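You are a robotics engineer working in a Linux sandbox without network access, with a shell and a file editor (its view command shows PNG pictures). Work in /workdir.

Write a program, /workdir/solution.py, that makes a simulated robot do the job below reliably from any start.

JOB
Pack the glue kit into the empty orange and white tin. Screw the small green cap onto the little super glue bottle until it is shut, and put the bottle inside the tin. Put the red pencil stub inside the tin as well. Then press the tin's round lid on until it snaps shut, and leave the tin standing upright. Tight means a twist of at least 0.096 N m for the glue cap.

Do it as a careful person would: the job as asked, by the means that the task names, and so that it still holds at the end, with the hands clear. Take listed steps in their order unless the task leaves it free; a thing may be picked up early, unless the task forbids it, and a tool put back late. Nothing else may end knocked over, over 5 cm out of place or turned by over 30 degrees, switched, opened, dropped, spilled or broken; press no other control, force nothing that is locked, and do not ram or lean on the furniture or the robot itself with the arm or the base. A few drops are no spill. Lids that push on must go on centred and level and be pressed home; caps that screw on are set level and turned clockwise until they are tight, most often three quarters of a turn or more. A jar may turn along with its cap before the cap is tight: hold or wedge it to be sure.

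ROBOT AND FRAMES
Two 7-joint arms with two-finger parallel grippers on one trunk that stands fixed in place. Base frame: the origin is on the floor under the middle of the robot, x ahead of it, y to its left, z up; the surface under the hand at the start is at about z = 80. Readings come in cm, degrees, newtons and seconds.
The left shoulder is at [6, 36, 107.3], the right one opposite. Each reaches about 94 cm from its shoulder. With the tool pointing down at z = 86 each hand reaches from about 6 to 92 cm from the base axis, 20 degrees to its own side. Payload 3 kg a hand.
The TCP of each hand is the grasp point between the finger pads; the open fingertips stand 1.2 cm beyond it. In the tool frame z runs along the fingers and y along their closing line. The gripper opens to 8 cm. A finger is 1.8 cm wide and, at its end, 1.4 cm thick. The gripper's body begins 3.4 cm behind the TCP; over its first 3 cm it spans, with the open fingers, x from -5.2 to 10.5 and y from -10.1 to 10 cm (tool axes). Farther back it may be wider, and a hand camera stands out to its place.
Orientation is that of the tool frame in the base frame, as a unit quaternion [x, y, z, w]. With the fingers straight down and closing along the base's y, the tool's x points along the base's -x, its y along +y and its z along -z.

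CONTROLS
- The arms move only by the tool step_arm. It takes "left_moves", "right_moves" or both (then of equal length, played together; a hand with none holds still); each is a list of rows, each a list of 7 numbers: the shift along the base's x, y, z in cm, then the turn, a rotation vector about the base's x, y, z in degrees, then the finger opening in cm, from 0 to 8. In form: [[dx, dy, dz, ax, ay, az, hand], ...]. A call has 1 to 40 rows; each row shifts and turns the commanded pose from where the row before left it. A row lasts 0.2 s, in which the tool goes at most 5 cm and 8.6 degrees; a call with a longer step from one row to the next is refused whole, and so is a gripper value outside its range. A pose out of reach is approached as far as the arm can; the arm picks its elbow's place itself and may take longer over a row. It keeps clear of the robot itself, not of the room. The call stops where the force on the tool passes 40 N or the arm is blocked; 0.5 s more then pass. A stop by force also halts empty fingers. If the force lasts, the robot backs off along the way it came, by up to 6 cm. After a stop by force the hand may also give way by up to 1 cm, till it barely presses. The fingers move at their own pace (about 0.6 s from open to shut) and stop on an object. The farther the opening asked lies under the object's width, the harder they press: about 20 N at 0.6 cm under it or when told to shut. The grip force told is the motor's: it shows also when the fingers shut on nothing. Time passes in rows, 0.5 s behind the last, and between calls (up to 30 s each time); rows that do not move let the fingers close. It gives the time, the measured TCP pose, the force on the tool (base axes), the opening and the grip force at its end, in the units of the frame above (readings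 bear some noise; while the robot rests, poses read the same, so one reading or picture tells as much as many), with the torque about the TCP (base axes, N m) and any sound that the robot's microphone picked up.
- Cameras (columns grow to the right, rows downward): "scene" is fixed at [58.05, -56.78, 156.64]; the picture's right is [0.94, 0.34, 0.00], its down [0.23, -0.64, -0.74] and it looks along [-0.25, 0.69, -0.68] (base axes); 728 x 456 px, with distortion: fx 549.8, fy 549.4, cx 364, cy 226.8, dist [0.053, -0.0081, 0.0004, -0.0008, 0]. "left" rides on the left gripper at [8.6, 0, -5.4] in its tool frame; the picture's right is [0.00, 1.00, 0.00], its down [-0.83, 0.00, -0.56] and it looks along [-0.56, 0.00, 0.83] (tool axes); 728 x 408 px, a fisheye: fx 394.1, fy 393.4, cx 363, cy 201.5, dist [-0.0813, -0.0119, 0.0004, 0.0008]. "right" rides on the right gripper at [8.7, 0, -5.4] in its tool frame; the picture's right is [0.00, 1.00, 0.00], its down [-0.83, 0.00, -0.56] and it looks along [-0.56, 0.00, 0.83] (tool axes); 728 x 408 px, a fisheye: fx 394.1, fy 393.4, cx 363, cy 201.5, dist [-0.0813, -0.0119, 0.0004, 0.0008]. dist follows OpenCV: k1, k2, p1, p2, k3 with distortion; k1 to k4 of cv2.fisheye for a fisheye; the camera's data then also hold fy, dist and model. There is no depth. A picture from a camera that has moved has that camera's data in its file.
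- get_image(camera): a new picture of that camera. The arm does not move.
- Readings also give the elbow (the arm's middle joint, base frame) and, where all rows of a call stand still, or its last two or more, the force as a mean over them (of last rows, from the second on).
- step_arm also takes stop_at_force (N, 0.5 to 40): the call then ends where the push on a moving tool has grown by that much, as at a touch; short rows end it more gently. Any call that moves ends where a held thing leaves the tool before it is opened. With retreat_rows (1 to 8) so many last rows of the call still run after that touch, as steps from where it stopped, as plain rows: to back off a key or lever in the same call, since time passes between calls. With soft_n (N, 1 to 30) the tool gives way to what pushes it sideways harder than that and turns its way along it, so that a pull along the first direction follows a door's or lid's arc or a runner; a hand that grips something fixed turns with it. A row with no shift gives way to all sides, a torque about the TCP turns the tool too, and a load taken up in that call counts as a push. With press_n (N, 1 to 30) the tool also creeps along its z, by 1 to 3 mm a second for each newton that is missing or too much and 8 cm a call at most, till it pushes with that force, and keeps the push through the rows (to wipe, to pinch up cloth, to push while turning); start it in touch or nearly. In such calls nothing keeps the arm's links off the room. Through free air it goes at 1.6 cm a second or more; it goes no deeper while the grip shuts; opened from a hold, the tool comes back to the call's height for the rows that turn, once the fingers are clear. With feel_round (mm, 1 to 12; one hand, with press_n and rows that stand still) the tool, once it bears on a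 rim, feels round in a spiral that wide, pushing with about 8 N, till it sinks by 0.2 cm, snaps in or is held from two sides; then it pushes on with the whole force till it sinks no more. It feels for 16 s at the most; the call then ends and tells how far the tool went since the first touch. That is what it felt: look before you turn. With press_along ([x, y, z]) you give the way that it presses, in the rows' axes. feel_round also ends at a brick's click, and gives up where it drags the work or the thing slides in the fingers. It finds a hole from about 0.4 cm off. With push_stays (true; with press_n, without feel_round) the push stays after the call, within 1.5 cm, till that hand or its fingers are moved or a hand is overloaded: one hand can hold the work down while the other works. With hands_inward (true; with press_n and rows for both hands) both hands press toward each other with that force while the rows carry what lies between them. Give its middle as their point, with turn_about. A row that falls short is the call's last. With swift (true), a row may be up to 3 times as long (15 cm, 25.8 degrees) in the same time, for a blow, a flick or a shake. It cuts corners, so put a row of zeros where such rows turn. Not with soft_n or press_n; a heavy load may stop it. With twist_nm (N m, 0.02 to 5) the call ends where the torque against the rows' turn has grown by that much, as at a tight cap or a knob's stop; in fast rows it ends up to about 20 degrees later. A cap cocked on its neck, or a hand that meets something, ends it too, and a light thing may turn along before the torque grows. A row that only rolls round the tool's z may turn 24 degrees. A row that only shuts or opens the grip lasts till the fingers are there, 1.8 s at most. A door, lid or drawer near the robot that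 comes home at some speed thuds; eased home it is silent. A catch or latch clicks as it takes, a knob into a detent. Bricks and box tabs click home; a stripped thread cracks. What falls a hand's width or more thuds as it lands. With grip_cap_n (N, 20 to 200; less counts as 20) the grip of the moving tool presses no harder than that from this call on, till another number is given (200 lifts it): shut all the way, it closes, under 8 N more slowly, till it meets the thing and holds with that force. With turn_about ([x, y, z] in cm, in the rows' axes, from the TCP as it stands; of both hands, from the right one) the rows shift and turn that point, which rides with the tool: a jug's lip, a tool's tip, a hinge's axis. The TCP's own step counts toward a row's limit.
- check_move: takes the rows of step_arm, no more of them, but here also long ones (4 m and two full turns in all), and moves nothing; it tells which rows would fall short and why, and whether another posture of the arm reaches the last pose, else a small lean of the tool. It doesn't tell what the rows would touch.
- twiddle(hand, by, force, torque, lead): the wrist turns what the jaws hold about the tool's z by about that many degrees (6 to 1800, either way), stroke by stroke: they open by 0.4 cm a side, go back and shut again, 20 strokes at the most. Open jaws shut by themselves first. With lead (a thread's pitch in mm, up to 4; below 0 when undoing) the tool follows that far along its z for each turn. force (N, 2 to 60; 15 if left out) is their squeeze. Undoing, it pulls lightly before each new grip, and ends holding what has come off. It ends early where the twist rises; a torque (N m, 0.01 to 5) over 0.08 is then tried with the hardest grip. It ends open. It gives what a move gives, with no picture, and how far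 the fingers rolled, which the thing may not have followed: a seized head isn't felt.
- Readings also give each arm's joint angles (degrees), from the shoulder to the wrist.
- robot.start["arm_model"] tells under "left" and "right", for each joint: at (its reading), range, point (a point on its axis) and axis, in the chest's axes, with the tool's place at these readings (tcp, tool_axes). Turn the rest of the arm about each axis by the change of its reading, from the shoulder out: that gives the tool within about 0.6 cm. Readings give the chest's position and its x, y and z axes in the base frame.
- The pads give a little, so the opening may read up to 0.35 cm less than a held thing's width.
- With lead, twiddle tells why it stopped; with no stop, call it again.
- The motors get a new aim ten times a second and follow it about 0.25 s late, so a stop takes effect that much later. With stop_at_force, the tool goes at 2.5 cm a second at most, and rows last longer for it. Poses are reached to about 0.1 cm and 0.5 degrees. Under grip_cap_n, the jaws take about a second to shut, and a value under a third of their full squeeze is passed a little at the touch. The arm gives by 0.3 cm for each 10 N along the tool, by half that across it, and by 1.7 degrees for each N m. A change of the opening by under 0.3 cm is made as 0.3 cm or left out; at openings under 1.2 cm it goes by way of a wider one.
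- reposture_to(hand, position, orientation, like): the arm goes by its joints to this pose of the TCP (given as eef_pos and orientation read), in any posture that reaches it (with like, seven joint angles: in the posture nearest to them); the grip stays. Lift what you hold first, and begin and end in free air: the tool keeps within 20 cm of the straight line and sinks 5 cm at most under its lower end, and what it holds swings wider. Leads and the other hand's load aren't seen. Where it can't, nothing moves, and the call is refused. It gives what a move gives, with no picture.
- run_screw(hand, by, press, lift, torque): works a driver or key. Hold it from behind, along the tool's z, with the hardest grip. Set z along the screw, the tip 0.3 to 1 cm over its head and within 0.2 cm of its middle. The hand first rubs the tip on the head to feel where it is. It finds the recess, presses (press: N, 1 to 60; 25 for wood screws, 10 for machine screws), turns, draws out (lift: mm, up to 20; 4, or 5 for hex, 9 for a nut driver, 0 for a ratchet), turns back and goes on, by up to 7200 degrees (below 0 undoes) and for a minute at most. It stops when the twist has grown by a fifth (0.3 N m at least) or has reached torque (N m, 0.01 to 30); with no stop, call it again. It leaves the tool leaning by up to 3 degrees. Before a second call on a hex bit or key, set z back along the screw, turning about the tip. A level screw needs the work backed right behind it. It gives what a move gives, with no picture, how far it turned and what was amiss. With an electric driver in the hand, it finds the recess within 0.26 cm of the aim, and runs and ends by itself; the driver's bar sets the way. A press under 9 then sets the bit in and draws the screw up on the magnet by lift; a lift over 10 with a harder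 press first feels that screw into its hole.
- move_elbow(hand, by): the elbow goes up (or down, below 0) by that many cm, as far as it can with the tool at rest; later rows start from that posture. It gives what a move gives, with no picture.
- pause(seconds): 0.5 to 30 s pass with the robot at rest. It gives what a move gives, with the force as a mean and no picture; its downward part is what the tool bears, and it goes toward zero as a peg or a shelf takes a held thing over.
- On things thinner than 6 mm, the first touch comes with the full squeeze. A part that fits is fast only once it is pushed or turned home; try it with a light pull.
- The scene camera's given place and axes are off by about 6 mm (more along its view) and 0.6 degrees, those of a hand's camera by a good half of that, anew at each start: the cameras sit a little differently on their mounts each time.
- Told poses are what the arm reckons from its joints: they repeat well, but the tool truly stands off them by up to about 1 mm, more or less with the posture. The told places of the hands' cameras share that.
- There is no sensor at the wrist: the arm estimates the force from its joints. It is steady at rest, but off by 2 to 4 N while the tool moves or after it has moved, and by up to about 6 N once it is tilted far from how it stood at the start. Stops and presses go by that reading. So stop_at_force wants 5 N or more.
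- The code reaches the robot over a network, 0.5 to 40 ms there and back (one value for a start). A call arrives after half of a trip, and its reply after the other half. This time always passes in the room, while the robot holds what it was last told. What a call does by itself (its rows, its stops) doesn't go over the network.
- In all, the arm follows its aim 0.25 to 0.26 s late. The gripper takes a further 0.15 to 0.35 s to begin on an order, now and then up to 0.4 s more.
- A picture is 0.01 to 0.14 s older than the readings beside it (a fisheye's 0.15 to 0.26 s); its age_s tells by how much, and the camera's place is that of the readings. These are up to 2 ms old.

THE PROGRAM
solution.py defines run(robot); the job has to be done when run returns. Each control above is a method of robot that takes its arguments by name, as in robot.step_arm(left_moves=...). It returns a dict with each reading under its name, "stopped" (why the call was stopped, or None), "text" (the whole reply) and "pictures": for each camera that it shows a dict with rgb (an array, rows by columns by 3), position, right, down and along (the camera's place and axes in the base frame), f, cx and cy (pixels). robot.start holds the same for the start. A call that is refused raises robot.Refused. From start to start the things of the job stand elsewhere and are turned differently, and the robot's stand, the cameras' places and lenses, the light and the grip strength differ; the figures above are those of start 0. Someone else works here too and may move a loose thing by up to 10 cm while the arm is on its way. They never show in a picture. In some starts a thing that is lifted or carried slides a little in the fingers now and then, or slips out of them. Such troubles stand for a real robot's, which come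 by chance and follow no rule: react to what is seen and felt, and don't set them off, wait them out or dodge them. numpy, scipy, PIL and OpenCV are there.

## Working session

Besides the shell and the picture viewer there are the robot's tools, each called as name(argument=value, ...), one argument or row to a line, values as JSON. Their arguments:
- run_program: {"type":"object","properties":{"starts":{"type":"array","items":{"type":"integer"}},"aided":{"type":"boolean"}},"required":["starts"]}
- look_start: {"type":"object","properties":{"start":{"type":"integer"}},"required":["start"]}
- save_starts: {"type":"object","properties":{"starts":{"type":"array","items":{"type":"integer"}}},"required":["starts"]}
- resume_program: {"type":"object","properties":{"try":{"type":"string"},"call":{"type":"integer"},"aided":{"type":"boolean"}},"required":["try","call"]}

Start 0 reads:
t: 0.0
left_eef_pos: [40.58, 32.93, 117.29]
left_orientation: [0.0, 1.0, 0.0, 0.0]
left_force: [0.0, 0.0, 0.0]
left_ft_torque: [0.0, 0.0, 0.0]
left_grip_width: 8.01
left_grip_force: 0.0
left_joint angles: [2.6, -38.8, 1.9, 139.6, 1.2, 79.2, 3.8]
left_elbow: [-7.4, 36.31, 137.1]
right_eef_pos: [48.5, -1.76, 119.93]
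right_orientation: [0.0, 1.0, 0.0, 0.0]
right_force: [0.0, 0.0, 0.0]
right_ft_torque: [0.0, 0.0, 0.0]
right_grip_width: 8.01
right_grip_force: 0.0
right_joint angles: [34.0, -3.1, 4.7, 103.3, 0.2, 79.8, 38.7]
right_elbow: [11.0, -31.8, 139.3]
chest position: [0.01, 0.01, 107.3]
chest axes: [[1.0, 0.0, 0.0], [0.0, 1.0, 0.0], [0.0, 0.0, 1.0]]
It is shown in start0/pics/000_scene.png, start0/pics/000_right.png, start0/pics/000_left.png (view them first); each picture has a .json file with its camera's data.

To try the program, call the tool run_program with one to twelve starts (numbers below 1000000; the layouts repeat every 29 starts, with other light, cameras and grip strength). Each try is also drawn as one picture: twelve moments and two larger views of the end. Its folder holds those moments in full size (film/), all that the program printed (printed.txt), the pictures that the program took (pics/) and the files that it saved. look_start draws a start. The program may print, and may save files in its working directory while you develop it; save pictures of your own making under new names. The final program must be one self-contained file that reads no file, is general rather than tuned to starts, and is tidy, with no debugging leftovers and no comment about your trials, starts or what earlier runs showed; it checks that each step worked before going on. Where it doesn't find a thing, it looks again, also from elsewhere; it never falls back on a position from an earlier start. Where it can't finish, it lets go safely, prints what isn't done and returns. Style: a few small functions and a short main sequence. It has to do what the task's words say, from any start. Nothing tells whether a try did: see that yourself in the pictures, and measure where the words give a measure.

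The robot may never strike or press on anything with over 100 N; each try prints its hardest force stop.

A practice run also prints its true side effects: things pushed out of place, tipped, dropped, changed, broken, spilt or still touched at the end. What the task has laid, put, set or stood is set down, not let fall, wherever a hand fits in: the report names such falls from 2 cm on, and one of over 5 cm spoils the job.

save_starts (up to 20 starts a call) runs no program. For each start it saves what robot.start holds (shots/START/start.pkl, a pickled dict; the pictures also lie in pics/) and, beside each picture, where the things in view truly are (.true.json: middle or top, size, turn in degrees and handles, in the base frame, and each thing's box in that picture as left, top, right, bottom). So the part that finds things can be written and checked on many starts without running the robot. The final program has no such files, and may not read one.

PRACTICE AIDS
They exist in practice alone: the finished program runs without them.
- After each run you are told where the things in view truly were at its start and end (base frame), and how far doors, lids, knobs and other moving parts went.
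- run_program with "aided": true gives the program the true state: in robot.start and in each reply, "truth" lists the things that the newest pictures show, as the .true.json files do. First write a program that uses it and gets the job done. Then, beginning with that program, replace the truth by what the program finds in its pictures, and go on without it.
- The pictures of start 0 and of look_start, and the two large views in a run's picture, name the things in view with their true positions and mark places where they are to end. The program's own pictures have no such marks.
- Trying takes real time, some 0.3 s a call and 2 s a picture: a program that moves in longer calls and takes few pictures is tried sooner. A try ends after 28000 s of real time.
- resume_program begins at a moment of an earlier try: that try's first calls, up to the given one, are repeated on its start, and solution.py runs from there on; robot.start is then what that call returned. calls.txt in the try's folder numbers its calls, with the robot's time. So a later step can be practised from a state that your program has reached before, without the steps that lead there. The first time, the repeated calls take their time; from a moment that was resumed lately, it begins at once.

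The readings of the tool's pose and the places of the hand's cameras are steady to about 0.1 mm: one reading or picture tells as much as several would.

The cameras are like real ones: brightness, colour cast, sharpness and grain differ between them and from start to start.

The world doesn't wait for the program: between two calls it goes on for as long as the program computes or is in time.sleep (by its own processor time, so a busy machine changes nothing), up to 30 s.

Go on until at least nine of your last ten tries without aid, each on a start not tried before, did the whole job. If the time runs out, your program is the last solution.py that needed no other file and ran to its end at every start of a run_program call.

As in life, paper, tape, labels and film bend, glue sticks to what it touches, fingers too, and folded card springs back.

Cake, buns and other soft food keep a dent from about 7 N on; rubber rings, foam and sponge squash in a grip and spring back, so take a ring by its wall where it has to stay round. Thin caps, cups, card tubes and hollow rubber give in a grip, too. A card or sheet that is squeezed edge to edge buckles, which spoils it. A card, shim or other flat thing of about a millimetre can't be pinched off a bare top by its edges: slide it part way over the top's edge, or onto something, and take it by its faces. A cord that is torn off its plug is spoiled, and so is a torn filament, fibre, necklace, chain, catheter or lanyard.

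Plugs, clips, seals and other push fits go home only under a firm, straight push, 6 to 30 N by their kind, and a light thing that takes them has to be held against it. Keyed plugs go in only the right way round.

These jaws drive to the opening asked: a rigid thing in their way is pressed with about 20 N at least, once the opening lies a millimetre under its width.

```bash
cd /workdir; ls -laR . | head -50; cat start0/pics/*.json; nproc; python3 -V; python3 -c "import cv2, scipy, numpy; print(cv2.__version__, scipy.__version__, numpy.__version__)"
```

```text
.:
total 16
drwxr-xr-x  4 agent agent 4096 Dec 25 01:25 .
drwxr-xr-x 22 root  root  4096 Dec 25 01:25 ..
drwxr-xr-x  2 agent agent 4096 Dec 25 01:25 pics
drwxr-xr-x  3 agent agent 4096 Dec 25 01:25 start0

./pics:
total 8
drwxr-xr-x 2 agent agent 4096 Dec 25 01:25 .
drwxr-xr-x 4 agent agent 4096 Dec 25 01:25 ..

./start0:
total 12
drwxr-xr-x 3 agent agent 4096 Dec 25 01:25 .
drwxr-xr-x 4 agent agent 4096 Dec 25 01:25 ..
drwxr-xr-x 2 agent agent 4096 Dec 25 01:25 pics

./start0/pics:
total 1316
drwxr-xr-x 2 agent agent   4096 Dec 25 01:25 .
drwxr-xr-x 3 agent agent   4096 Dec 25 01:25 ..
-rw-r--r-- 1 agent agent    269 Jan  1  1970 000_left.json
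-rw-r--r-- 1 agent agent 419316 Jan  1  1970 000_left.png
-rw-r--r-- 1 agent agent    270 Jan  1  1970 000_right.json
-rw-r--r-- 1 agent agent 445897 Jan  1  1970 000_right.png
-rw-r--r-- 1 agent agent    273 Jan  1  1970 000_scene.json
-rw-r--r-- 1 agent agent 456954 Jan  1  1970 000_scene.png
{"position": [31.91, 32.91, 122.6], "right": [0.0003, 1.0, 0.0009], "down": [0.8265, -0.0007, 0.5629], "along": [0.5629, 0.0006, -0.8265], "f": 394.1, "cx": 363.0, "cy": 201.5, "fy": 393.4, "dist": [-0.0813, -0.0119, 0.0004, 0.0008], "model": "fisheye", "age_s": 0.227}{"position": [39.89, -1.78, 125.3], "right": [-0.0001, 1.0, 0.0005], "down": [0.8264, -0.0001, 0.5631], "along": [0.5631, 0.0006, -0.8264], "f": 394.1, "cx": 363.0, "cy": 201.5, "fy": 393.4, "dist": [-0.0813, -0.0119, 0.0004, 0.0008], "model": "fisheye", "age_s": 0.191}{"position": [58.05, -56.78, 156.64], "right": [0.9394, 0.3429, 0.0], "down": [0.2323, -0.6364, -0.7356], "along": [-0.2522, 0.691, -0.6775], "f": 549.8, "cx": 364.0, "cy": 226.8, "fy": 549.4, "dist": [0.053, -0.0081, 0.0004, -0.0008, 0], "model": "radial", "age_s": 0.063}2
Python 3.13.15
4.12.0 1.16.1 2.3.5
```

View /workdir/start0/pics/000_scene.png

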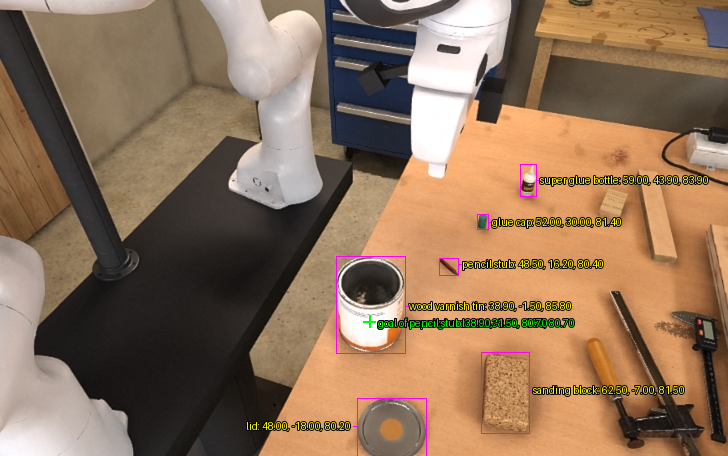

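View /workdir/start0/pics/000_right.png

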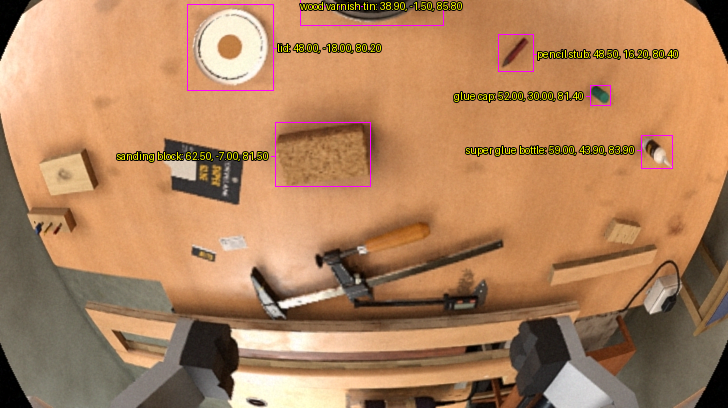

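View /workdir/start0/pics/000_left.png

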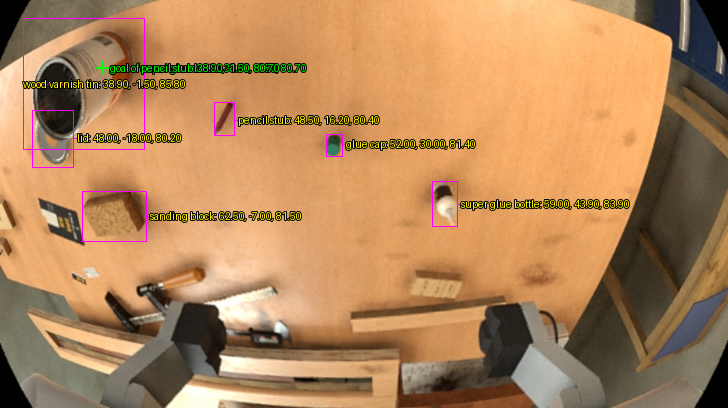

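save_starts(
  starts=[0,1,2,3,4,5,6,7,8,9,10,11,12,13,14],
)

```text
shots/0: start.pkl, pics/000_scene.true.json, pics/000_right.true.json, pics/000_left.true.json
shots/1: start.pkl, pics/000_scene.true.json, pics/000_right.true.json, pics/000_left.true.json
shots/2: start.pkl, pics/000_scene.true.json, pics/000_right.true.json, pics/000_left.true.json
shots/3: start.pkl, pics/000_scene.true.json, pics/000_right.true.json, pics/000_left.true.json
shots/4: start.pkl, pics/000_scene.true.json, pics/000_right.true.json, pics/000_left.true.json
shots/5: start.pkl, pics/000_scene.true.json, pics/000_right.true.json, pics/000_left.true.json
shots/6: start.pkl, pics/000_scene.true.json, pics/000_right.true.json, pics/000_left.true.json
shots/7: start.pkl, pics/000_scene.true.json, pics/000_right.true.json, pics/000_left.true.json
shots/8: start.pkl, pics/000_scene.true.json, pics/000_right.true.json, pics/000_left.true.json
shots/9: start.pkl, pics/000_scene.true.json, pics/000_right.true.json, pics/000_left.true.json
shots/10: start.pkl, pics/000_scene.true.json, pics/000_right.true.json, pics/000_left.true.json
shots/11: start.pkl, pics/000_scene.true.json, pics/000_right.true.json, pics/000_left.true.json
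shots/12: start.pkl, pics/000_scene.true.json, pics/000_right.true.json, pics/000_left.true.json
shots/13: start.pkl, pics/000_scene.true.json, pics/000_right.true.json, pics/000_left.true.json
shots/14: start.pkl, pics/000_scene.true.json, pics/000_right.true.json, pics/000_left.true.json
```

```bash
cd /workdir; ls -R shots/0; for c in scene left right; do cat shots/0/pics/000_$c.true.json; echo; done; python3 -c "
import pickle
s=pickle.load(open('shots/0/start.pkl','rb'))
for k,v in s.items():
    if k=='pictures':
        for c,p in v.items(): print(c,{a:(b if a!='rgb' else b.shape) for a,b in p.items()})
    else: print(k,repr(v))
"
```

```text
shots/0:
pics
start.pkl

shots/0/pics:
000_left.json
000_left.png
000_left.true.json
000_right.json
000_right.png
000_right.true.json
000_scene.json
000_scene.png
000_scene.true.json
{"time_s": 0.0, "things": [{"name": "super glue bottle", "centre": [59.0, 43.9, 83.9], "size": [2.6, 2.6, 7.8], "yaw": 48.0, "tilt": 0, "foot_top_z": [80.0, 87.8], "box": [520, 164, 536, 196]}, {"name": "wood varnish tin", "centre": [38.9, -1.5, 85.8], "size": [10.6, 10.6, 11.7], "yaw": 120.0, "tilt": 0, "foot_top_z": [80.0, 91.7], "box": [336, 256, 405, 353]}, {"name": "pencil stub", "centre": [48.5, 16.2, 80.4], "size": [5.0, 0.8, 0.8], "yaw": -35.0, "tilt": 0, "foot_top_z": [80.0, 80.8], "box": [439, 258, 458, 275]}, {"name": "glue cap", "centre": [52.0, 30.0, 81.4], "size": [1.6, 1.6, 2.8], "yaw": -90.0, "tilt": 0, "foot_top_z": [80.0, 82.8], "box": [477, 214, 488, 229]}, {"name": "sanding block", "centre": [62.5, -7.0, 81.5], "size": [11.0, 6.2, 3.0], "yaw": -82.0, "tilt": 0, "foot_top_z": [80.0, 83.0], "box": [481, 352, 529, 433]}, {"name": "lid", "centre": [48.0, -18.0, 80.2], "size": [10.5, 10.5, 0.4], "yaw": -90.0, "tilt": 0, "foot_top_z":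 [80.0, 80.3], "box": [357, 398, 426, 458]}]}
{"time_s": 0.0, "things": [{"name": "super glue bottle", "centre": [59.0, 43.9, 83.9], "size": [2.6, 2.6, 7.8], "yaw": 48.0, "tilt": 0, "foot_top_z": [80.0, 87.8], "box": [432, 181, 457, 226]}, {"name": "wood varnish tin", "centre": [38.9, -1.5, 85.8], "size": [10.6, 10.6, 11.7], "yaw": 120.0, "tilt": 0, "foot_top_z": [80.0, 91.7], "box": [23, 18, 144, 149]}, {"name": "pencil stub", "centre": [48.5, 16.2, 80.4], "size": [5.0, 0.8, 0.8], "yaw": -35.0, "tilt": 0, "foot_top_z": [80.0, 80.8], "box": [214, 102, 234, 135]}, {"name": "glue cap", "centre": [52.0, 30.0, 81.4], "size": [1.6, 1.6, 2.8], "yaw": -90.0, "tilt": 0, "foot_top_z": [80.0, 82.8], "box": [326, 134, 342, 156]}, {"name": "sanding block", "centre": [62.5, -7.0, 81.5], "size": [11.0, 6.2, 3.0], "yaw": -82.0, "tilt": 0, "foot_top_z": [80.0, 83.0], "box": [82, 191, 146, 241]}, {"name": "lid", "centre": [48.0, -18.0, 80.2], "size": [10.5, 10.5, 0.4], "yaw": -90.0, "tilt": 0, "foot_top_z": [80.0, 80.3], "box": [32, 110, 73, 167]}]}
{"time_s": 0.0, "things": [{"name": "super glue bottle", "centre": [59.0, 43.9, 83.9], "size": [2.6, 2.6, 7.8], "yaw": 48.0, "tilt": 0, "foot_top_z": [80.0, 87.8], "box": [641, 135, 672, 168]}, {"name": "wood varnish tin", "centre": [38.9, -1.5, 85.8], "size": [10.6, 10.6, 11.7], "yaw": 120.0, "tilt": 0, "foot_top_z": [80.0, 91.7], "box": [300, -89, 443, 25]}, {"name": "pencil stub", "centre": [48.5, 16.2, 80.4], "size": [5.0, 0.8, 0.8], "yaw": -35.0, "tilt": 0, "foot_top_z": [80.0, 80.8], "box": [498, 34, 533, 71]}, {"name": "glue cap", "centre": [52.0, 30.0, 81.4], "size": [1.6, 1.6, 2.8], "yaw": -90.0, "tilt": 0, "foot_top_z": [80.0, 82.8], "box": [590, 85, 610, 105]}, {"name": "sanding block", "centre": [62.5, -7.0, 81.5], "size": [11.0,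 6.2, 3.0], "yaw": -82.0, "tilt": 0, "foot_top_z": [80.0, 83.0], "box": [275, 122, 370, 186]}, {"name": "lid", "centre": [48.0, -18.0, 80.2], "size": [10.5, 10.5, 0.4], "yaw": -90.0, "tilt": 0, "foot_top_z": [80.0, 80.3], "box": [187, 4, 273, 90]}]}
stopped None
text 't: 0.0\nleft_eef_pos: [40.58, 32.93, 117.29]\nleft_orientation: [0.0, 1.0, 0.0, 0.0]\nleft_force: [0.0, 0.0, 0.0]\nleft_ft_torque: [0.0, 0.0, 0.0]\nleft_grip_width: 8.01\nleft_grip_force: 0.0\nleft_joint angles: [2.6, -38.8, 1.9, 139.6, 1.2, 79.2, 3.8]\nleft_elbow: [-7.4, 36.31, 137.1]\nright_eef_pos: [48.5, -1.76, 119.93]\nright_orientation: [0.0, 1.0, 0.0, 0.0]\nright_force: [0.0, 0.0, 0.0]\nright_ft_torque: [0.0, 0.0, 0.0]\nright_grip_width: 8.01\nright_grip_force: 0.0\nright_joint angles: [34.0, -3.1, 4.7, 103.3, 0.2, 79.8, 38.7]\nright_elbow: [11.0, -31.8, 139.3]\nchest position: [0.01, 0.01, 107.3]\nchest axes: [[1.0, 0.0, 0.0], [0.0, 1.0, 0.0], [0.0, 0.0, 1.0]]'
t 0.0
left_eef_pos [40.58, 32.93, 117.29]
left_orientation [0.0, 1.0, 0.0, 0.0]
left_force [0.0, 0.0, 0.0]
left_ft_torque [0.0, 0.0, 0.0]
left_grip_width 8.01
left_grip_force 0.0
left_joint angles [2.6, -38.8, 1.9, 139.6, 1.2, 79.2, 3.8]
left_elbow [-7.4, 36.31, 137.1]
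right_eef_pos [48.5, -1.76, 119.93]
right_orientation [0.0, 1.0, 0.0, 0.0]
right_force [0.0, 0.0, 0.0]
right_ft_torque [0.0, 0.0, 0.0]
right_grip_width 8.01
right_grip_force 0.0
right_joint angles [34.0, -3.1, 4.7, 103.3, 0.2, 79.8, 38.7]
right_elbow [11.0, -31.8, 139.3]
chest position [0.01, 0.01, 107.3]
chest axes [[1.0, 0.0, 0.0], [0.0, 1.0, 0.0], [0.0, 0.0, 1.0]]
scene {'position': array([ 58.05, -56.78, 156.64]), 'right': array([0.9394, 0.3429, 0.    ]), 'down': array([ 0.2323, -0.6364, -0.7356]), 'along': array([-0.2522,  0.691 , -0.6775]), 'f': 549.8, 'cx': 364.0, 'cy': 226.8, 'fy': 549.4, 'dist': array([ 0.053 , -0.0081,  0.0004, -0.0008,  0.    ]), 'model': 'radial', 'age_s': 0.063, 'rgb': (456, 728, 3)}
right {'position': array([ 39.89,  -1.78, 125.3 ]), 'right': array([-1.e-04,  1.e+00,  5.e-04]), 'down': array([ 8.264e-01, -1.000e-04,  5.631e-01]), 'along': array([ 5.631e-01,  6.000e-04, -8.264e-01]), 'f': 394.1, 'cx': 363.0, 'cy': 201.5, 'fy': 393.4, 'dist': array([-0.0813, -0.0119,  0.0004,  0.0008]), 'model': 'fisheye', 'age_s': 0.191, 'rgb': (408, 728, 3)}
left {'position': array([ 31.91,  32.91, 122.6 ]), 'right': array([3.e-04, 1.e+00, 9.e-04]), 'down': array([ 8.265e-01, -7.000e-04,  5.629e-01]), 'along': array([ 5.629e-01,  6.000e-04, -8.265e-01]), 'f': 394.1, 'cx': 363.0, 'cy': 201.5, 'fy': 393.4, 'dist': array([-0.0813, -0.0119,  0.0004,  0.0008]), 'model': 'fisheye', 'age_s': 0.227, 'rgb': (408, 728, 3)}
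arm_model {'left': {'at': [2.6, -38.76, 1.91, 139.57, 1.2, 79.19, 3.85], 'range': [[-164.0, 164.0], [-99.0, 99.0], [-164.0, 164.0], [6.0, 174.0], [-164.0, 164.0], [-33.0, 179.0], [-209.0, 119.0]], 'point': [[6.0, 36.0, 0.0], [6.0, 36.0, 0.0], [-13.77, 36.9, 24.64], [-7.36, 36.33, 29.8], [31.81, 33.52, 30.69], [31.81, 33.52, 30.69], [40.59, 32.93, 19.99]], 'axis': [[0.0, 0.0, -1.0], [0.0453, 0.999, 0.0], [0.6255, -0.0284, -0.7797], [0.0712, 0.9972, 0.0208], [-0.98, 0.0661, 0.1878], [0.0673, 0.9977, 0.0002], [0.0002, -0.0002, 1.0]], 'slides': [False, False, False, False, False, False, False], 'tcp': [40.59, 32.93, 9.99], 'tool_axes': [[-1.0, 0.0002, 0.0002], [0.0002, 1.0, 0.0002], [-0.0002, 0.0002, -1.0]]}, 'right': {'at': [33.98, -3.14, 4.74, 103.31, 0.25, 79.81, 38.66], 'range': [[-164.0, 164.0], [-99.0, 99.0], [-164.0, 164.0], [6.0, 174.0], [-164.0, 164.0], [-33.0, 179.0], [-209.0, 119.0]], 'point': [[6.0, -36.0, 0.0], [6.0, -36.0, 0.0], [4.57, -36.97, 31.55], [10.99, -31.81, 32.0], [41.62, -7.26, 33.34], [41.62, -7.26, 33.34], [48.49, -1.76, 22.64]], 'axis': [[0.0, 0.0, 1.0], [-0.5589, 0.8292, 0.0], [-0.0454, -0.0306, 0.9985], [-0.6254, 0.7803, -0.0045], [0.7685, 0.615, -0.1767], [-0.6248, 0.7808, -0.0003], [0.0004, -0.0001, -1.0]], 'slides': [False, False, False, False, False, False, False], 'tcp': [48.49, -1.76, 12.64], 'tool_axes': [[-1.0, -0.0002, -0.0004], [-0.0002, 1.0, -0.0001], [0.0004, -0.0001, -1.0]]}}
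```

```bash
cd /workdir; cat > lay.py <<'E'
import json,glob,sys,pickle
for s in range(0,29):
    try: st=pickle.load(open(f'shots/{s}/start.pkl','rb'))
    except: continue
    T={}
    for c in ('scene','left','right'):
        for t in json.load(open(f'shots/{s}/pics/000_{c}.true.json'))['things']:
            T.setdefault(t['name'],[t,''])[1]+=c[0]
    print(s,st['left_eef_pos'],st['right_eef_pos'],st['left_orientation'],st['chest position'],st['pictures']['scene']['position'])
    for n,(t,c) in sorted(T.items()): print('   ',n,t['centre'],t['size'],t['yaw'],t['tilt'],t['foot_top_z'],c)
E
python3 lay.py
python3 -c "
from PIL import Image
for c in ('scene','left','right'):
  ims=[Image.open(f'shots/{s}/pics/000_{c}.png') for s in range(15)]
  w,h=ims[0].size
  for k in range(2):
    M=Image.new('RGB',(w*3,h*3))
    for i,im in enumerate(ims[k*9:k*9+9]): M.paste(im,((i%3)*w,(i//3)*h))
    M.save(f'/tmp/m_{c}{k}.png')
"
```

```text
0 [40.58, 32.93, 117.29] [48.5, -1.76, 119.93] [0.0, 1.0, 0.0, 0.0] [0.01, 0.01, 107.3] [ 58.05 -56.78 156.64]
    glue cap [52.0, 30.0, 81.4] [1.6, 1.6, 2.8] -90.0 0 [80.0, 82.8] slr
    lid [48.0, -18.0, 80.2] [10.5, 10.5, 0.4] -90.0 0 [80.0, 80.3] slr
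    pencil stub [48.5, 16.2, 80.4] [5.0, 0.8, 0.8] -35.0 0 [80.0, 80.8] slr
    sanding block [62.5, -7.0, 81.5] [11.0, 6.2, 3.0] -82.0 0 [80.0, 83.0] slr
    super glue bottle [59.0, 43.9, 83.9] [2.6, 2.6, 7.8] 48.0 0 [80.0, 87.8] slr
    wood varnish tin [38.9, -1.5, 85.8] [10.6, 10.6, 11.7] 120.0 0 [80.0, 91.7] slr
1 [41.83, 33.3, 116.83] [58.07, -8.88, 115.09] [0.002, 1.0, 0.0, 0.0] [0.01, -0.01, 107.31] [ 71.17  43.55 162.1 ]
    bar clamp [81.9, -5.8, 81.3] [41.1, 11.3, 2.6] -69.0 0 [80.0, 82.6] slrTraceback (most recent call last):
  File "/workdir/lay.py", line 10, in <module>
    for n,(t,c) in sorted(T.items()): print('   ',n,t['centre'],t['size'],t['yaw'],t['tilt'],t['foot_top_z'],c)
                                                                ~^^^^^^^^
KeyError: 'size'
```

View /tmp/m_scene0.png

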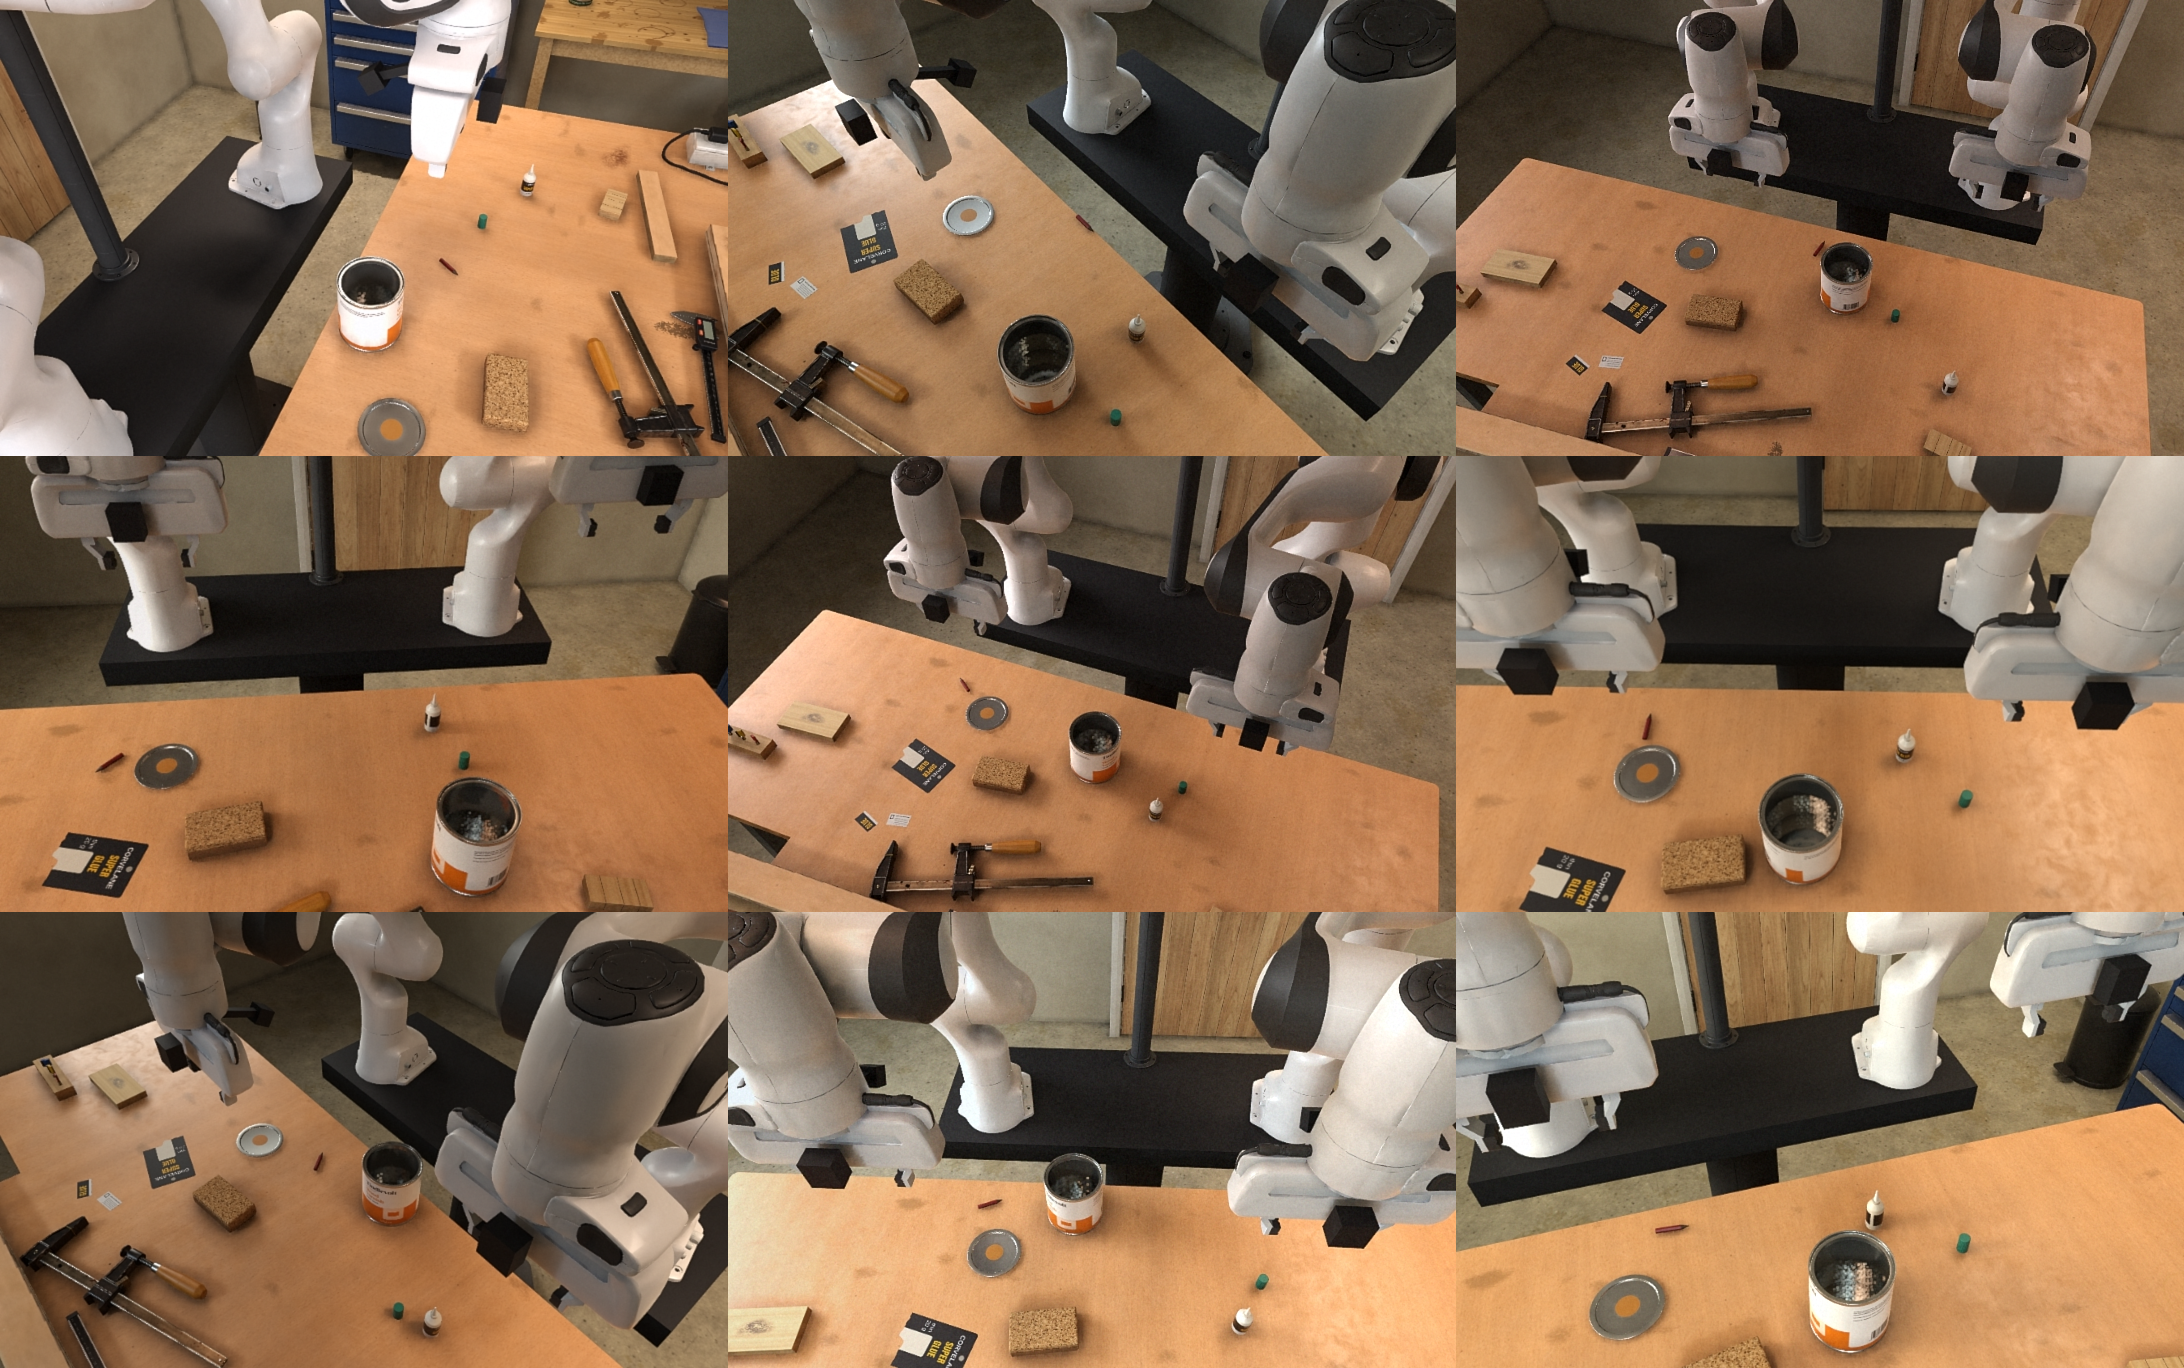

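View /tmp/m_left0.png

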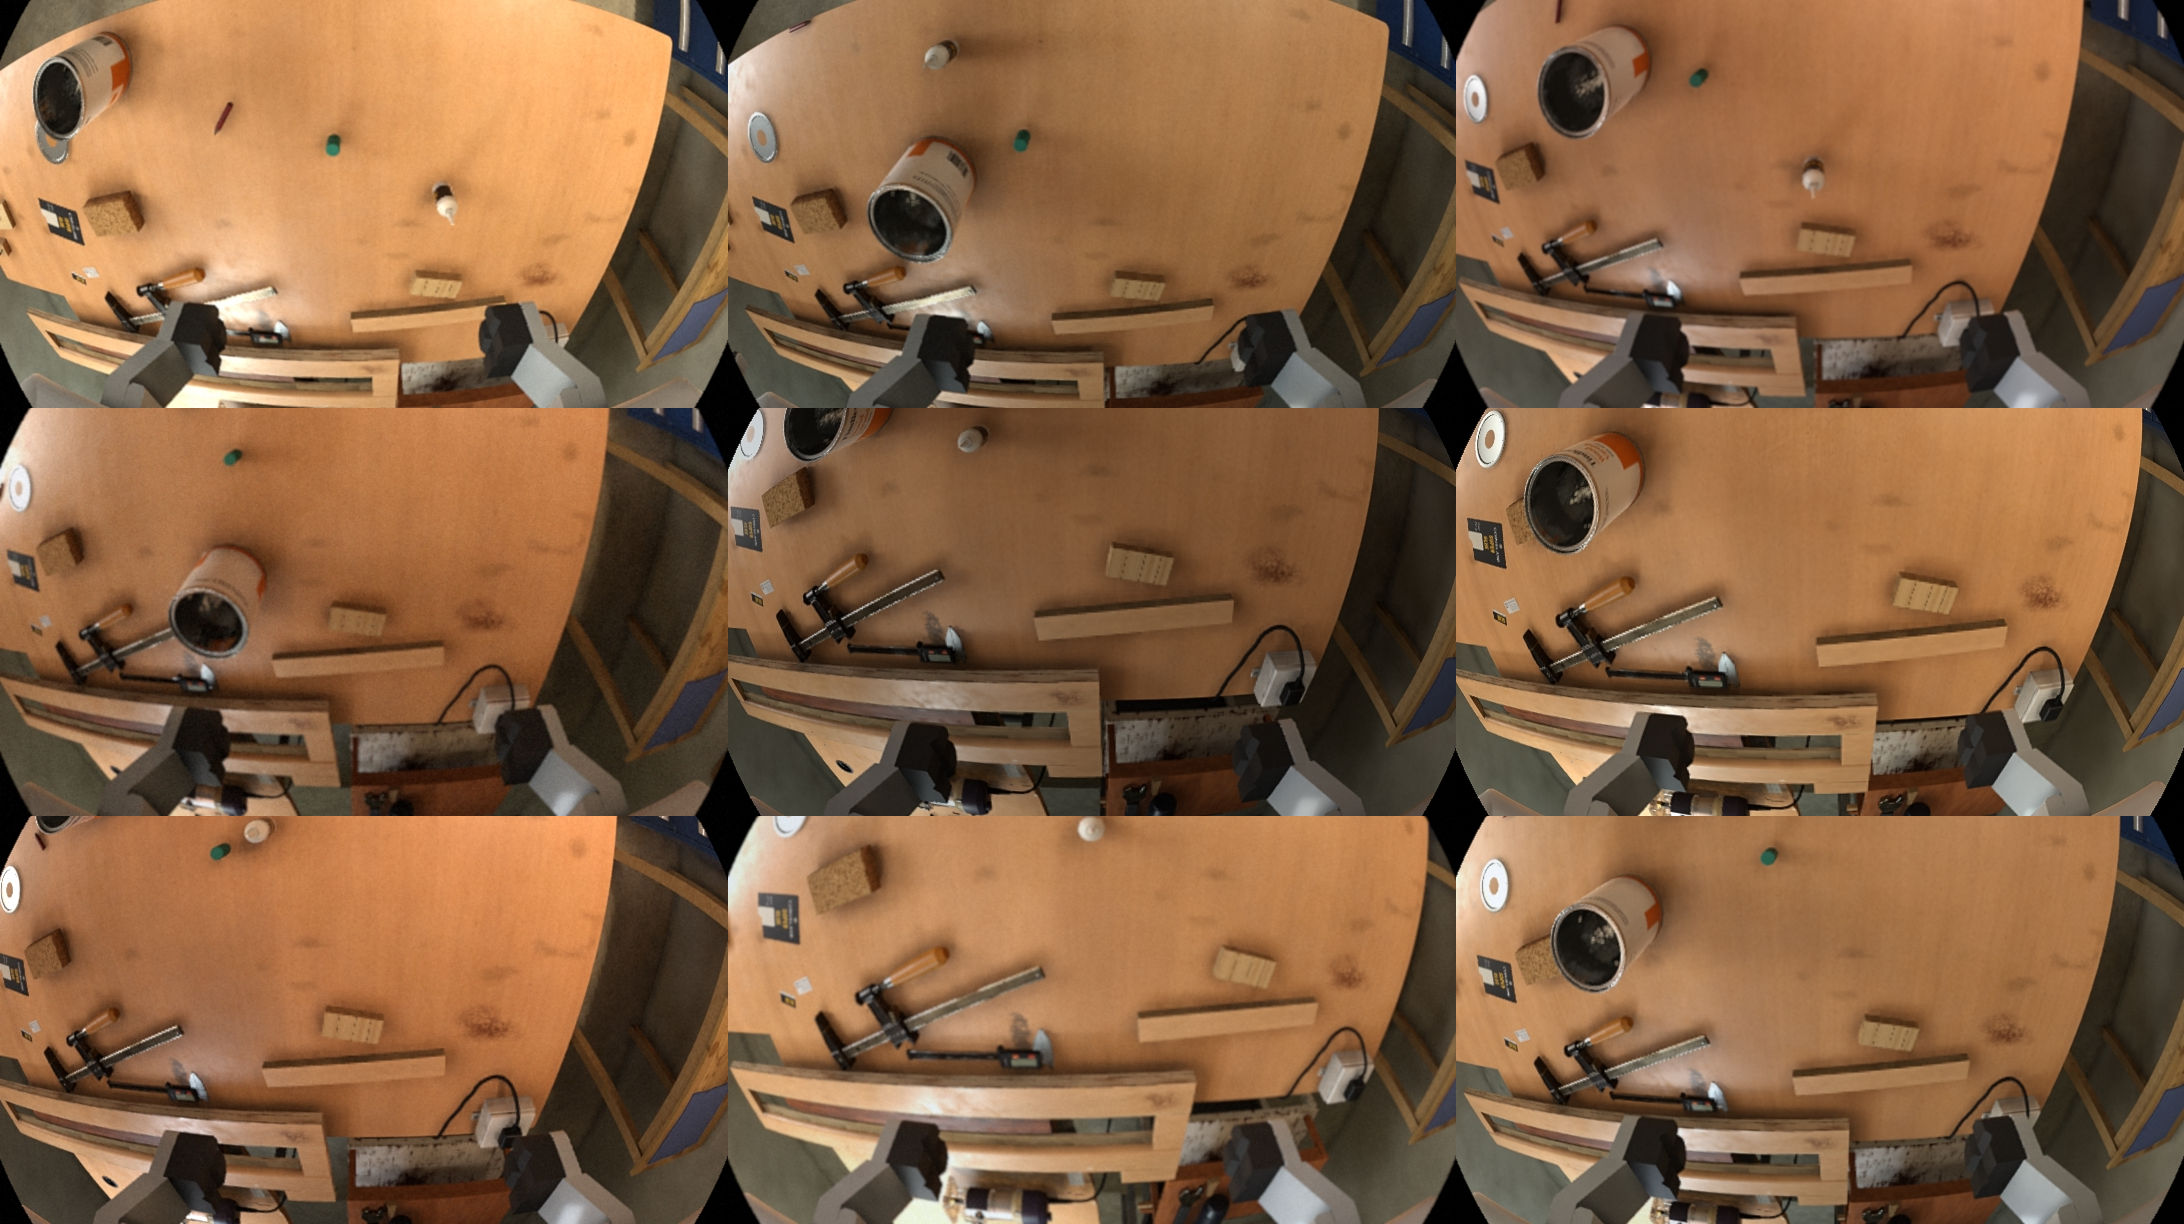

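```bash
cd /workdir; cat > lay.py <<'E'
import json,glob,sys,pickle
names=['glue cap','lid','pencil stub','sanding block','super glue bottle','wood varnish tin']
other={}
for s in range(0,29):
    try: st=pickle.load(open(f'shots/{s}/start.pkl','rb'))
    except: continue
    T={}
    for c in ('scene','left','right'):
        for t in json.load(open(f'shots/{s}/pics/000_{c}.true.json'))['things']:
            T.setdefault(t['name'],[t,''])[1]+=c[0]
    print(s,st['left_eef_pos'],st['right_eef_pos'],st['pictures']['scene']['position'])
    print('    '+' | '.join(f"{n.split()[-1]} {T[n][0]['centre']} {T[n][0]['yaw']:.0f} {T[n][1]}" for n in names if n in T))
    for n in T:
        other.setdefault(n,[]).append(T[n][0])
for n,l in other.items(): print(n,len(l),l[0], set(tuple(t.get('size',[])) for t in l))
E
python3 lay.py
```

```text
0 [40.58, 32.93, 117.29] [48.5, -1.76, 119.93] [ 58.05 -56.78 156.64]
    cap [52.0, 30.0, 81.4] -90 slr | lid [48.0, -18.0, 80.2] -90 slr | stub [48.5, 16.2, 80.4] -35 slr | block [62.5, -7.0, 81.5] -82 slr | bottle [59.0, 43.9, 83.9] 48 slr | tin [38.9, -1.5, 85.8] 120 slr
1 [41.83, 33.3, 116.83] [58.07, -8.88, 115.09] [ 71.17  43.55 162.1 ]
    cap [52.0, 25.0, 81.4] -90 slr | lid [48.0, -23.0, 80.2] -90 slr | stub [32.0, -6.7, 80.4] 90 slr | block [62.5, -12.0, 81.5] -82 slr | bottle [40.5, 17.0, 83.9] 144 slr | tin [56.8, 13.0, 85.8] 94 slr
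2 [53.95, 34.31, 119.34] [59.54, -11.73, 116.57] [128.25  26.04 191.14]
    cap [57.0, 20.0, 81.4] -90 slr | lid [53.0, -28.0, 80.2] -90 slr | stub [43.4, -1.0, 80.4] 167 slr | block [67.5, -17.0, 81.5] -82 slr | bottle [69.6, 33.4, 83.9] -116 slr | tin [54.0, 8.1, 85.8] 0 slr
3 [56.76, 35.55, 121.27] [55.28, -22.04, 118.55] [122.74  -2.45 153.69]
    cap [57.0, 20.0, 81.4] -90 slr | lid [53.0, -28.0, 80.2] -90 slr | stub [51.8, -37.2, 80.4] -43 slr | block [67.5, -17.0, 81.5] -82 slr | bottle [47.6, 16.4, 83.9] -133 slr | tin [74.8, 17.0, 85.8] 0 slr
4 [62.69, 29.09, 119.01] [56.24, -23.82, 119.44] [118.32  25.52 193.74]
    cap [52.0, 20.0, 81.4] -90 slr | lid [48.0, -28.0, 80.2] -90 slr | stub [42.2, -37.1, 80.4] -126 slr | block [62.5, -17.0, 81.5] -82 slr | bottle [59.7, 16.4, 83.9] 106 slr | tin [51.9, 0.4, 85.8] 174 slr
5 [60.03, 26.77, 115.96] [57.65, -20.43, 116.25] [ 93.26   4.54 162.72]
    cap [52.0, 25.0, 81.4] -90 slr | lid [48.0, -23.0, 80.2] -90 slr | stub [39.5, -24.6, 80.4] 180 slr | block [62.5, -12.0, 81.5] -82 slr | bottle [44.2, 16.6, 83.9] 38 slr | tin [59.4, 1.4, 85.8] -100 slr
6 [54.34, 36.35, 119.46] [61.03, -11.41, 114.23] [ 81.38  46.55 161.07]
    cap [52.0, 20.0, 81.4] -90 slr | lid [48.0, -28.0, 80.2] -90 slr | stub [42.0, -15.0, 80.4] -144 slr | block [62.5, -17.0, 81.5] -82 slr | bottle [49.8, 25.3, 83.9] -142 slr | tin [37.9, 2.4, 85.8] 129 slr
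7 [63.73, 15.05, 118.22] [60.26, -34.98, 119.38] [ 94.68  -7.76 165.41]
    cap [52.0, 20.0, 81.4] -90 slr | lid [48.0, -28.0, 80.2] -90 slr | stub [37.4, -30.7, 80.4] 114 slr | block [62.5, -17.0, 81.5] -82 slr | bottle [59.7, 15.3, 83.9] 153 slr | tin [38.4, -13.7, 85.8] 63 slr
8 [57.53, 30.81, 119.17] [58.78, -22.01, 118.25] [103.33 -10.65 155.08]
    cap [57.0, 25.0, 81.4] -90 slr | lid [53.0, -23.0, 80.2] -90 slr | stub [41.5, -15.8, 80.4] 85 slr | block [67.5, -12.0, 81.5] -82 slr | bottle [49.1, 14.0, 83.9] -130 slr | tin [62.8, 5.5, 85.8] 1 slr
9 [61.59, 29.5, 118.1] [50.77, -21.1, 123.59] [ 89.71  -0.51 167.67]
    cap [52.0, 25.0, 81.4] -90 slr | lid [48.0, -23.0, 80.2] -90 slr | stub [39.7, -4.1, 80.4] 18 slr | block [62.5, -12.0, 81.5] -82 slr | bottle [62.9, -2.5, 83.9] -160 slr | tin [50.9, 2.3, 85.8] 91 slr
10 [55.82, 35.69, 119.92] [56.32, -18.56, 117.88] [121.27  14.97 187.73]
    cap [52.0, 25.0, 81.4] -90 slr | lid [48.0, -23.0, 80.2] -90 slr | stub [36.3, -25.6, 80.4] -13 slr | block [62.5, -12.0, 81.5] -82 slr | bottle [46.8, 21.3, 83.9] 41 slr | tin [49.0, 6.5, 85.8] 89 slr
11 [49.93, 38.54, 115.06] [56.72, -0.1, 120.23] [ 89.48  21.31 165.97]
    cap [52.0, 25.0, 81.4] -90 slr | stub [38.4, 9.7, 80.4] -62 slr | block [62.5, -12.0, 81.5] -82 slr | bottle [41.4, 26.4, 83.9] 9 slr | tin [53.4, 13.8, 85.8] -112 slr
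12 [50.04, 15.76, 116.21] [53.85, -24.46, 116.5] [ 78.98 -10.77 165.17]
    cap [52.0, 20.0, 81.4] -90 slr | lid [48.0, -28.0, 80.2] -90 slr | stub [41.0, -12.8, 80.4] -153 slr | block [62.5, -17.0, 81.5] -82 slr | bottle [39.8, 7.1, 83.9] 53 slr | tin [48.6, -2.2, 85.8] -84 slr
13 [38.13, 40.2, 121.99] [52.31, -3.98, 120.77] [ 88.12  37.65 165.36]
    cap [47.0, 30.0, 81.4] -90 slr | lid [43.0, -18.0, 80.2] -90 slr | stub [32.1, 10.6, 80.4] 43 slr | block [57.5, -7.0, 81.5] -82 slr | bottle [52.3, 44.3, 83.9] 132 slr | tin [39.8, -1.3, 85.8] -70 slr
14 [40.3, 35.2, 113.58] [48.47, -1.91, 116.65] [ 94.81 -34.61 163.89]
    cap [52.0, 30.0, 81.4] -90 slr | lid [48.0, -18.0, 80.2] -90 slr | stub [48.1, 18.5, 80.4] 148 slr | block [62.5, -7.0, 81.5] -82 slr | bottle [76.2, 32.3, 83.9] 170 slr | tin [41.9, 3.4, 85.8] 162 slr
super glue bottle 15 {'name': 'super glue bottle', 'centre': [59.0, 43.9, 83.9], 'size': [2.6, 2.6, 7.8], 'yaw': 48.0, 'tilt': 0, 'foot_top_z': [80.0, 87.8], 'box': [520, 164, 536, 196]} {(2.6, 2.6, 7.8)}
wood varnish tin 15 {'name': 'wood varnish tin', 'centre': [38.9, -1.5, 85.8], 'size': [10.6, 10.6, 11.7], 'yaw': 120.0, 'tilt': 0, 'foot_top_z': [80.0, 91.7], 'box': [336, 256, 405, 353]} {(10.6, 10.6, 11.7)}
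pencil stub 15 {'name': 'pencil stub', 'centre': [48.5, 16.2, 80.4], 'size': [5.0, 0.8, 0.8], 'yaw': -35.0, 'tilt': 0, 'foot_top_z': [80.0, 80.8], 'box': [439, 258, 458, 275]} {(5.0, 0.8, 0.8)}
glue cap 15 {'name': 'glue cap', 'centre': [52.0, 30.0, 81.4], 'size': [1.6, 1.6, 2.8], 'yaw': -90.0, 'tilt': 0, 'foot_top_z': [80.0, 82.8], 'box': [477, 214, 488, 229]} {(1.6, 1.6, 2.8)}
sanding block 15 {'name': 'sanding block', 'centre': [62.5, -7.0, 81.5], 'size': [11.0, 6.2, 3.0], 'yaw': -82.0, 'tilt': 0, 'foot_top_z': [80.0, 83.0], 'box': [481, 352, 529, 433]} {(11.0, 6.2, 3.0)}
lid 14 {'name': 'lid', 'centre': [48.0, -18.0, 80.2], 'size': [10.5, 10.5, 0.4], 'yaw': -90.0, 'tilt': 0, 'foot_top_z': [80.0, 80.3], 'box': [357, 398, 426, 458]} {(10.5, 10.5, 0.4)}
bar clamp screw handle 8 {'name': 'bar clamp screw handle', 'centre': [76.4, -2.9, 81.3], 'handles': [[75.6, -1.0, 81.3]], 'moves': 'turns', 'axis': [0.37, -0.93, 0.0], 'pivot': [80.2, -12.6, 81.3], 'now': 0.0, 'shut_open': [-432.0, 4032.0], 'box': [93, 349, 181, 404]} {()}
bar clamp pad 6 {'name': 'bar clamp pad', 'centre': [80.6, -13.6, 81.3], 'moves': 'slides', 'axis': [0.37, -0.93, 0.0], 'now': 0.0, 'shut_open': [-0.3, 2.8], 'box': [86, 341, 99, 355]} {()}
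torn glue card 10 {'name': 'torn glue card', 'centre': [65.6, -29.7, 80.0], 'size': [8.5, 11.8, 0.1], 'yaw': -15.0, 'tilt': 0, 'foot_top_z': [80.0, 80.1], 'box': [112, 210, 170, 273]} {(8.5, 11.8, 0.1)}
bar clamp clutch lever 2 {'name': 'bar clamp clutch lever', 'centre': [83.1, -7.9, 81.3], 'handles': [[82.7, -7.7, 81.3]], 'moves': 'turns', 'axis': [0.0, 0.0, 1.0], 'pivot': [84.7, -7.6, 81.3], 'now': -0.0, 'shut_open': [0.0, 14.0], 'box': [81, 378, 100, 391]} {()}
bar clamp jaw 2 {'name': 'bar clamp jaw', 'centre': [84.6, -9.1, 81.3], 'handles': [[86.2, -8.1, 82.6]], 'moves': 'slides', 'axis': [-0.37, 0.93, 0.0], 'now': 12.25, 'shut_open': [3.0, 32.5], 'box': [45, 345, 115, 422]} {()}
card shim 6 {'name': 'card shim', 'centre': [78.5, -27.5, 80.0], 'size': [4.4, 2.6, 0.1], 'yaw': -78.0, 'tilt': 0, 'foot_top_z': [80.0, 80.1], 'box': [62, 276, 90, 299]} {(4.4, 2.6, 0.1)}
bar clamp 2 {'name': 'bar clamp', 'centre': [81.9, -5.8, 81.3], 'size': [41.1, 11.3, 2.6], 'yaw': -69.0, 'tilt': 0, 'foot_top_z': [80.0, 82.6], 'box': [-16, 306, 185, 464]} {(41.1, 11.3, 2.6)}
pine spacer block 7 {'name': 'pine spacer block', 'centre': [76.5, 35.0, 80.9], 'size': [4.0, 7.8, 1.8], 'yaw': -10.0, 'tilt': 0, 'foot_top_z': [80.0, 81.8], 'box': [481, 450, 500, 458]} {(4.0, 7.8, 1.8)}
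clamping batten 3 {'name': 'clamping batten', 'centre': [84.5, 35.0, 80.9], 'size': [27.0, 3.8, 1.8], 'yaw': -84.0, 'tilt': 0, 'foot_top_z': [80.0, 81.8]} {(27.0, 3.8, 1.8)}
```

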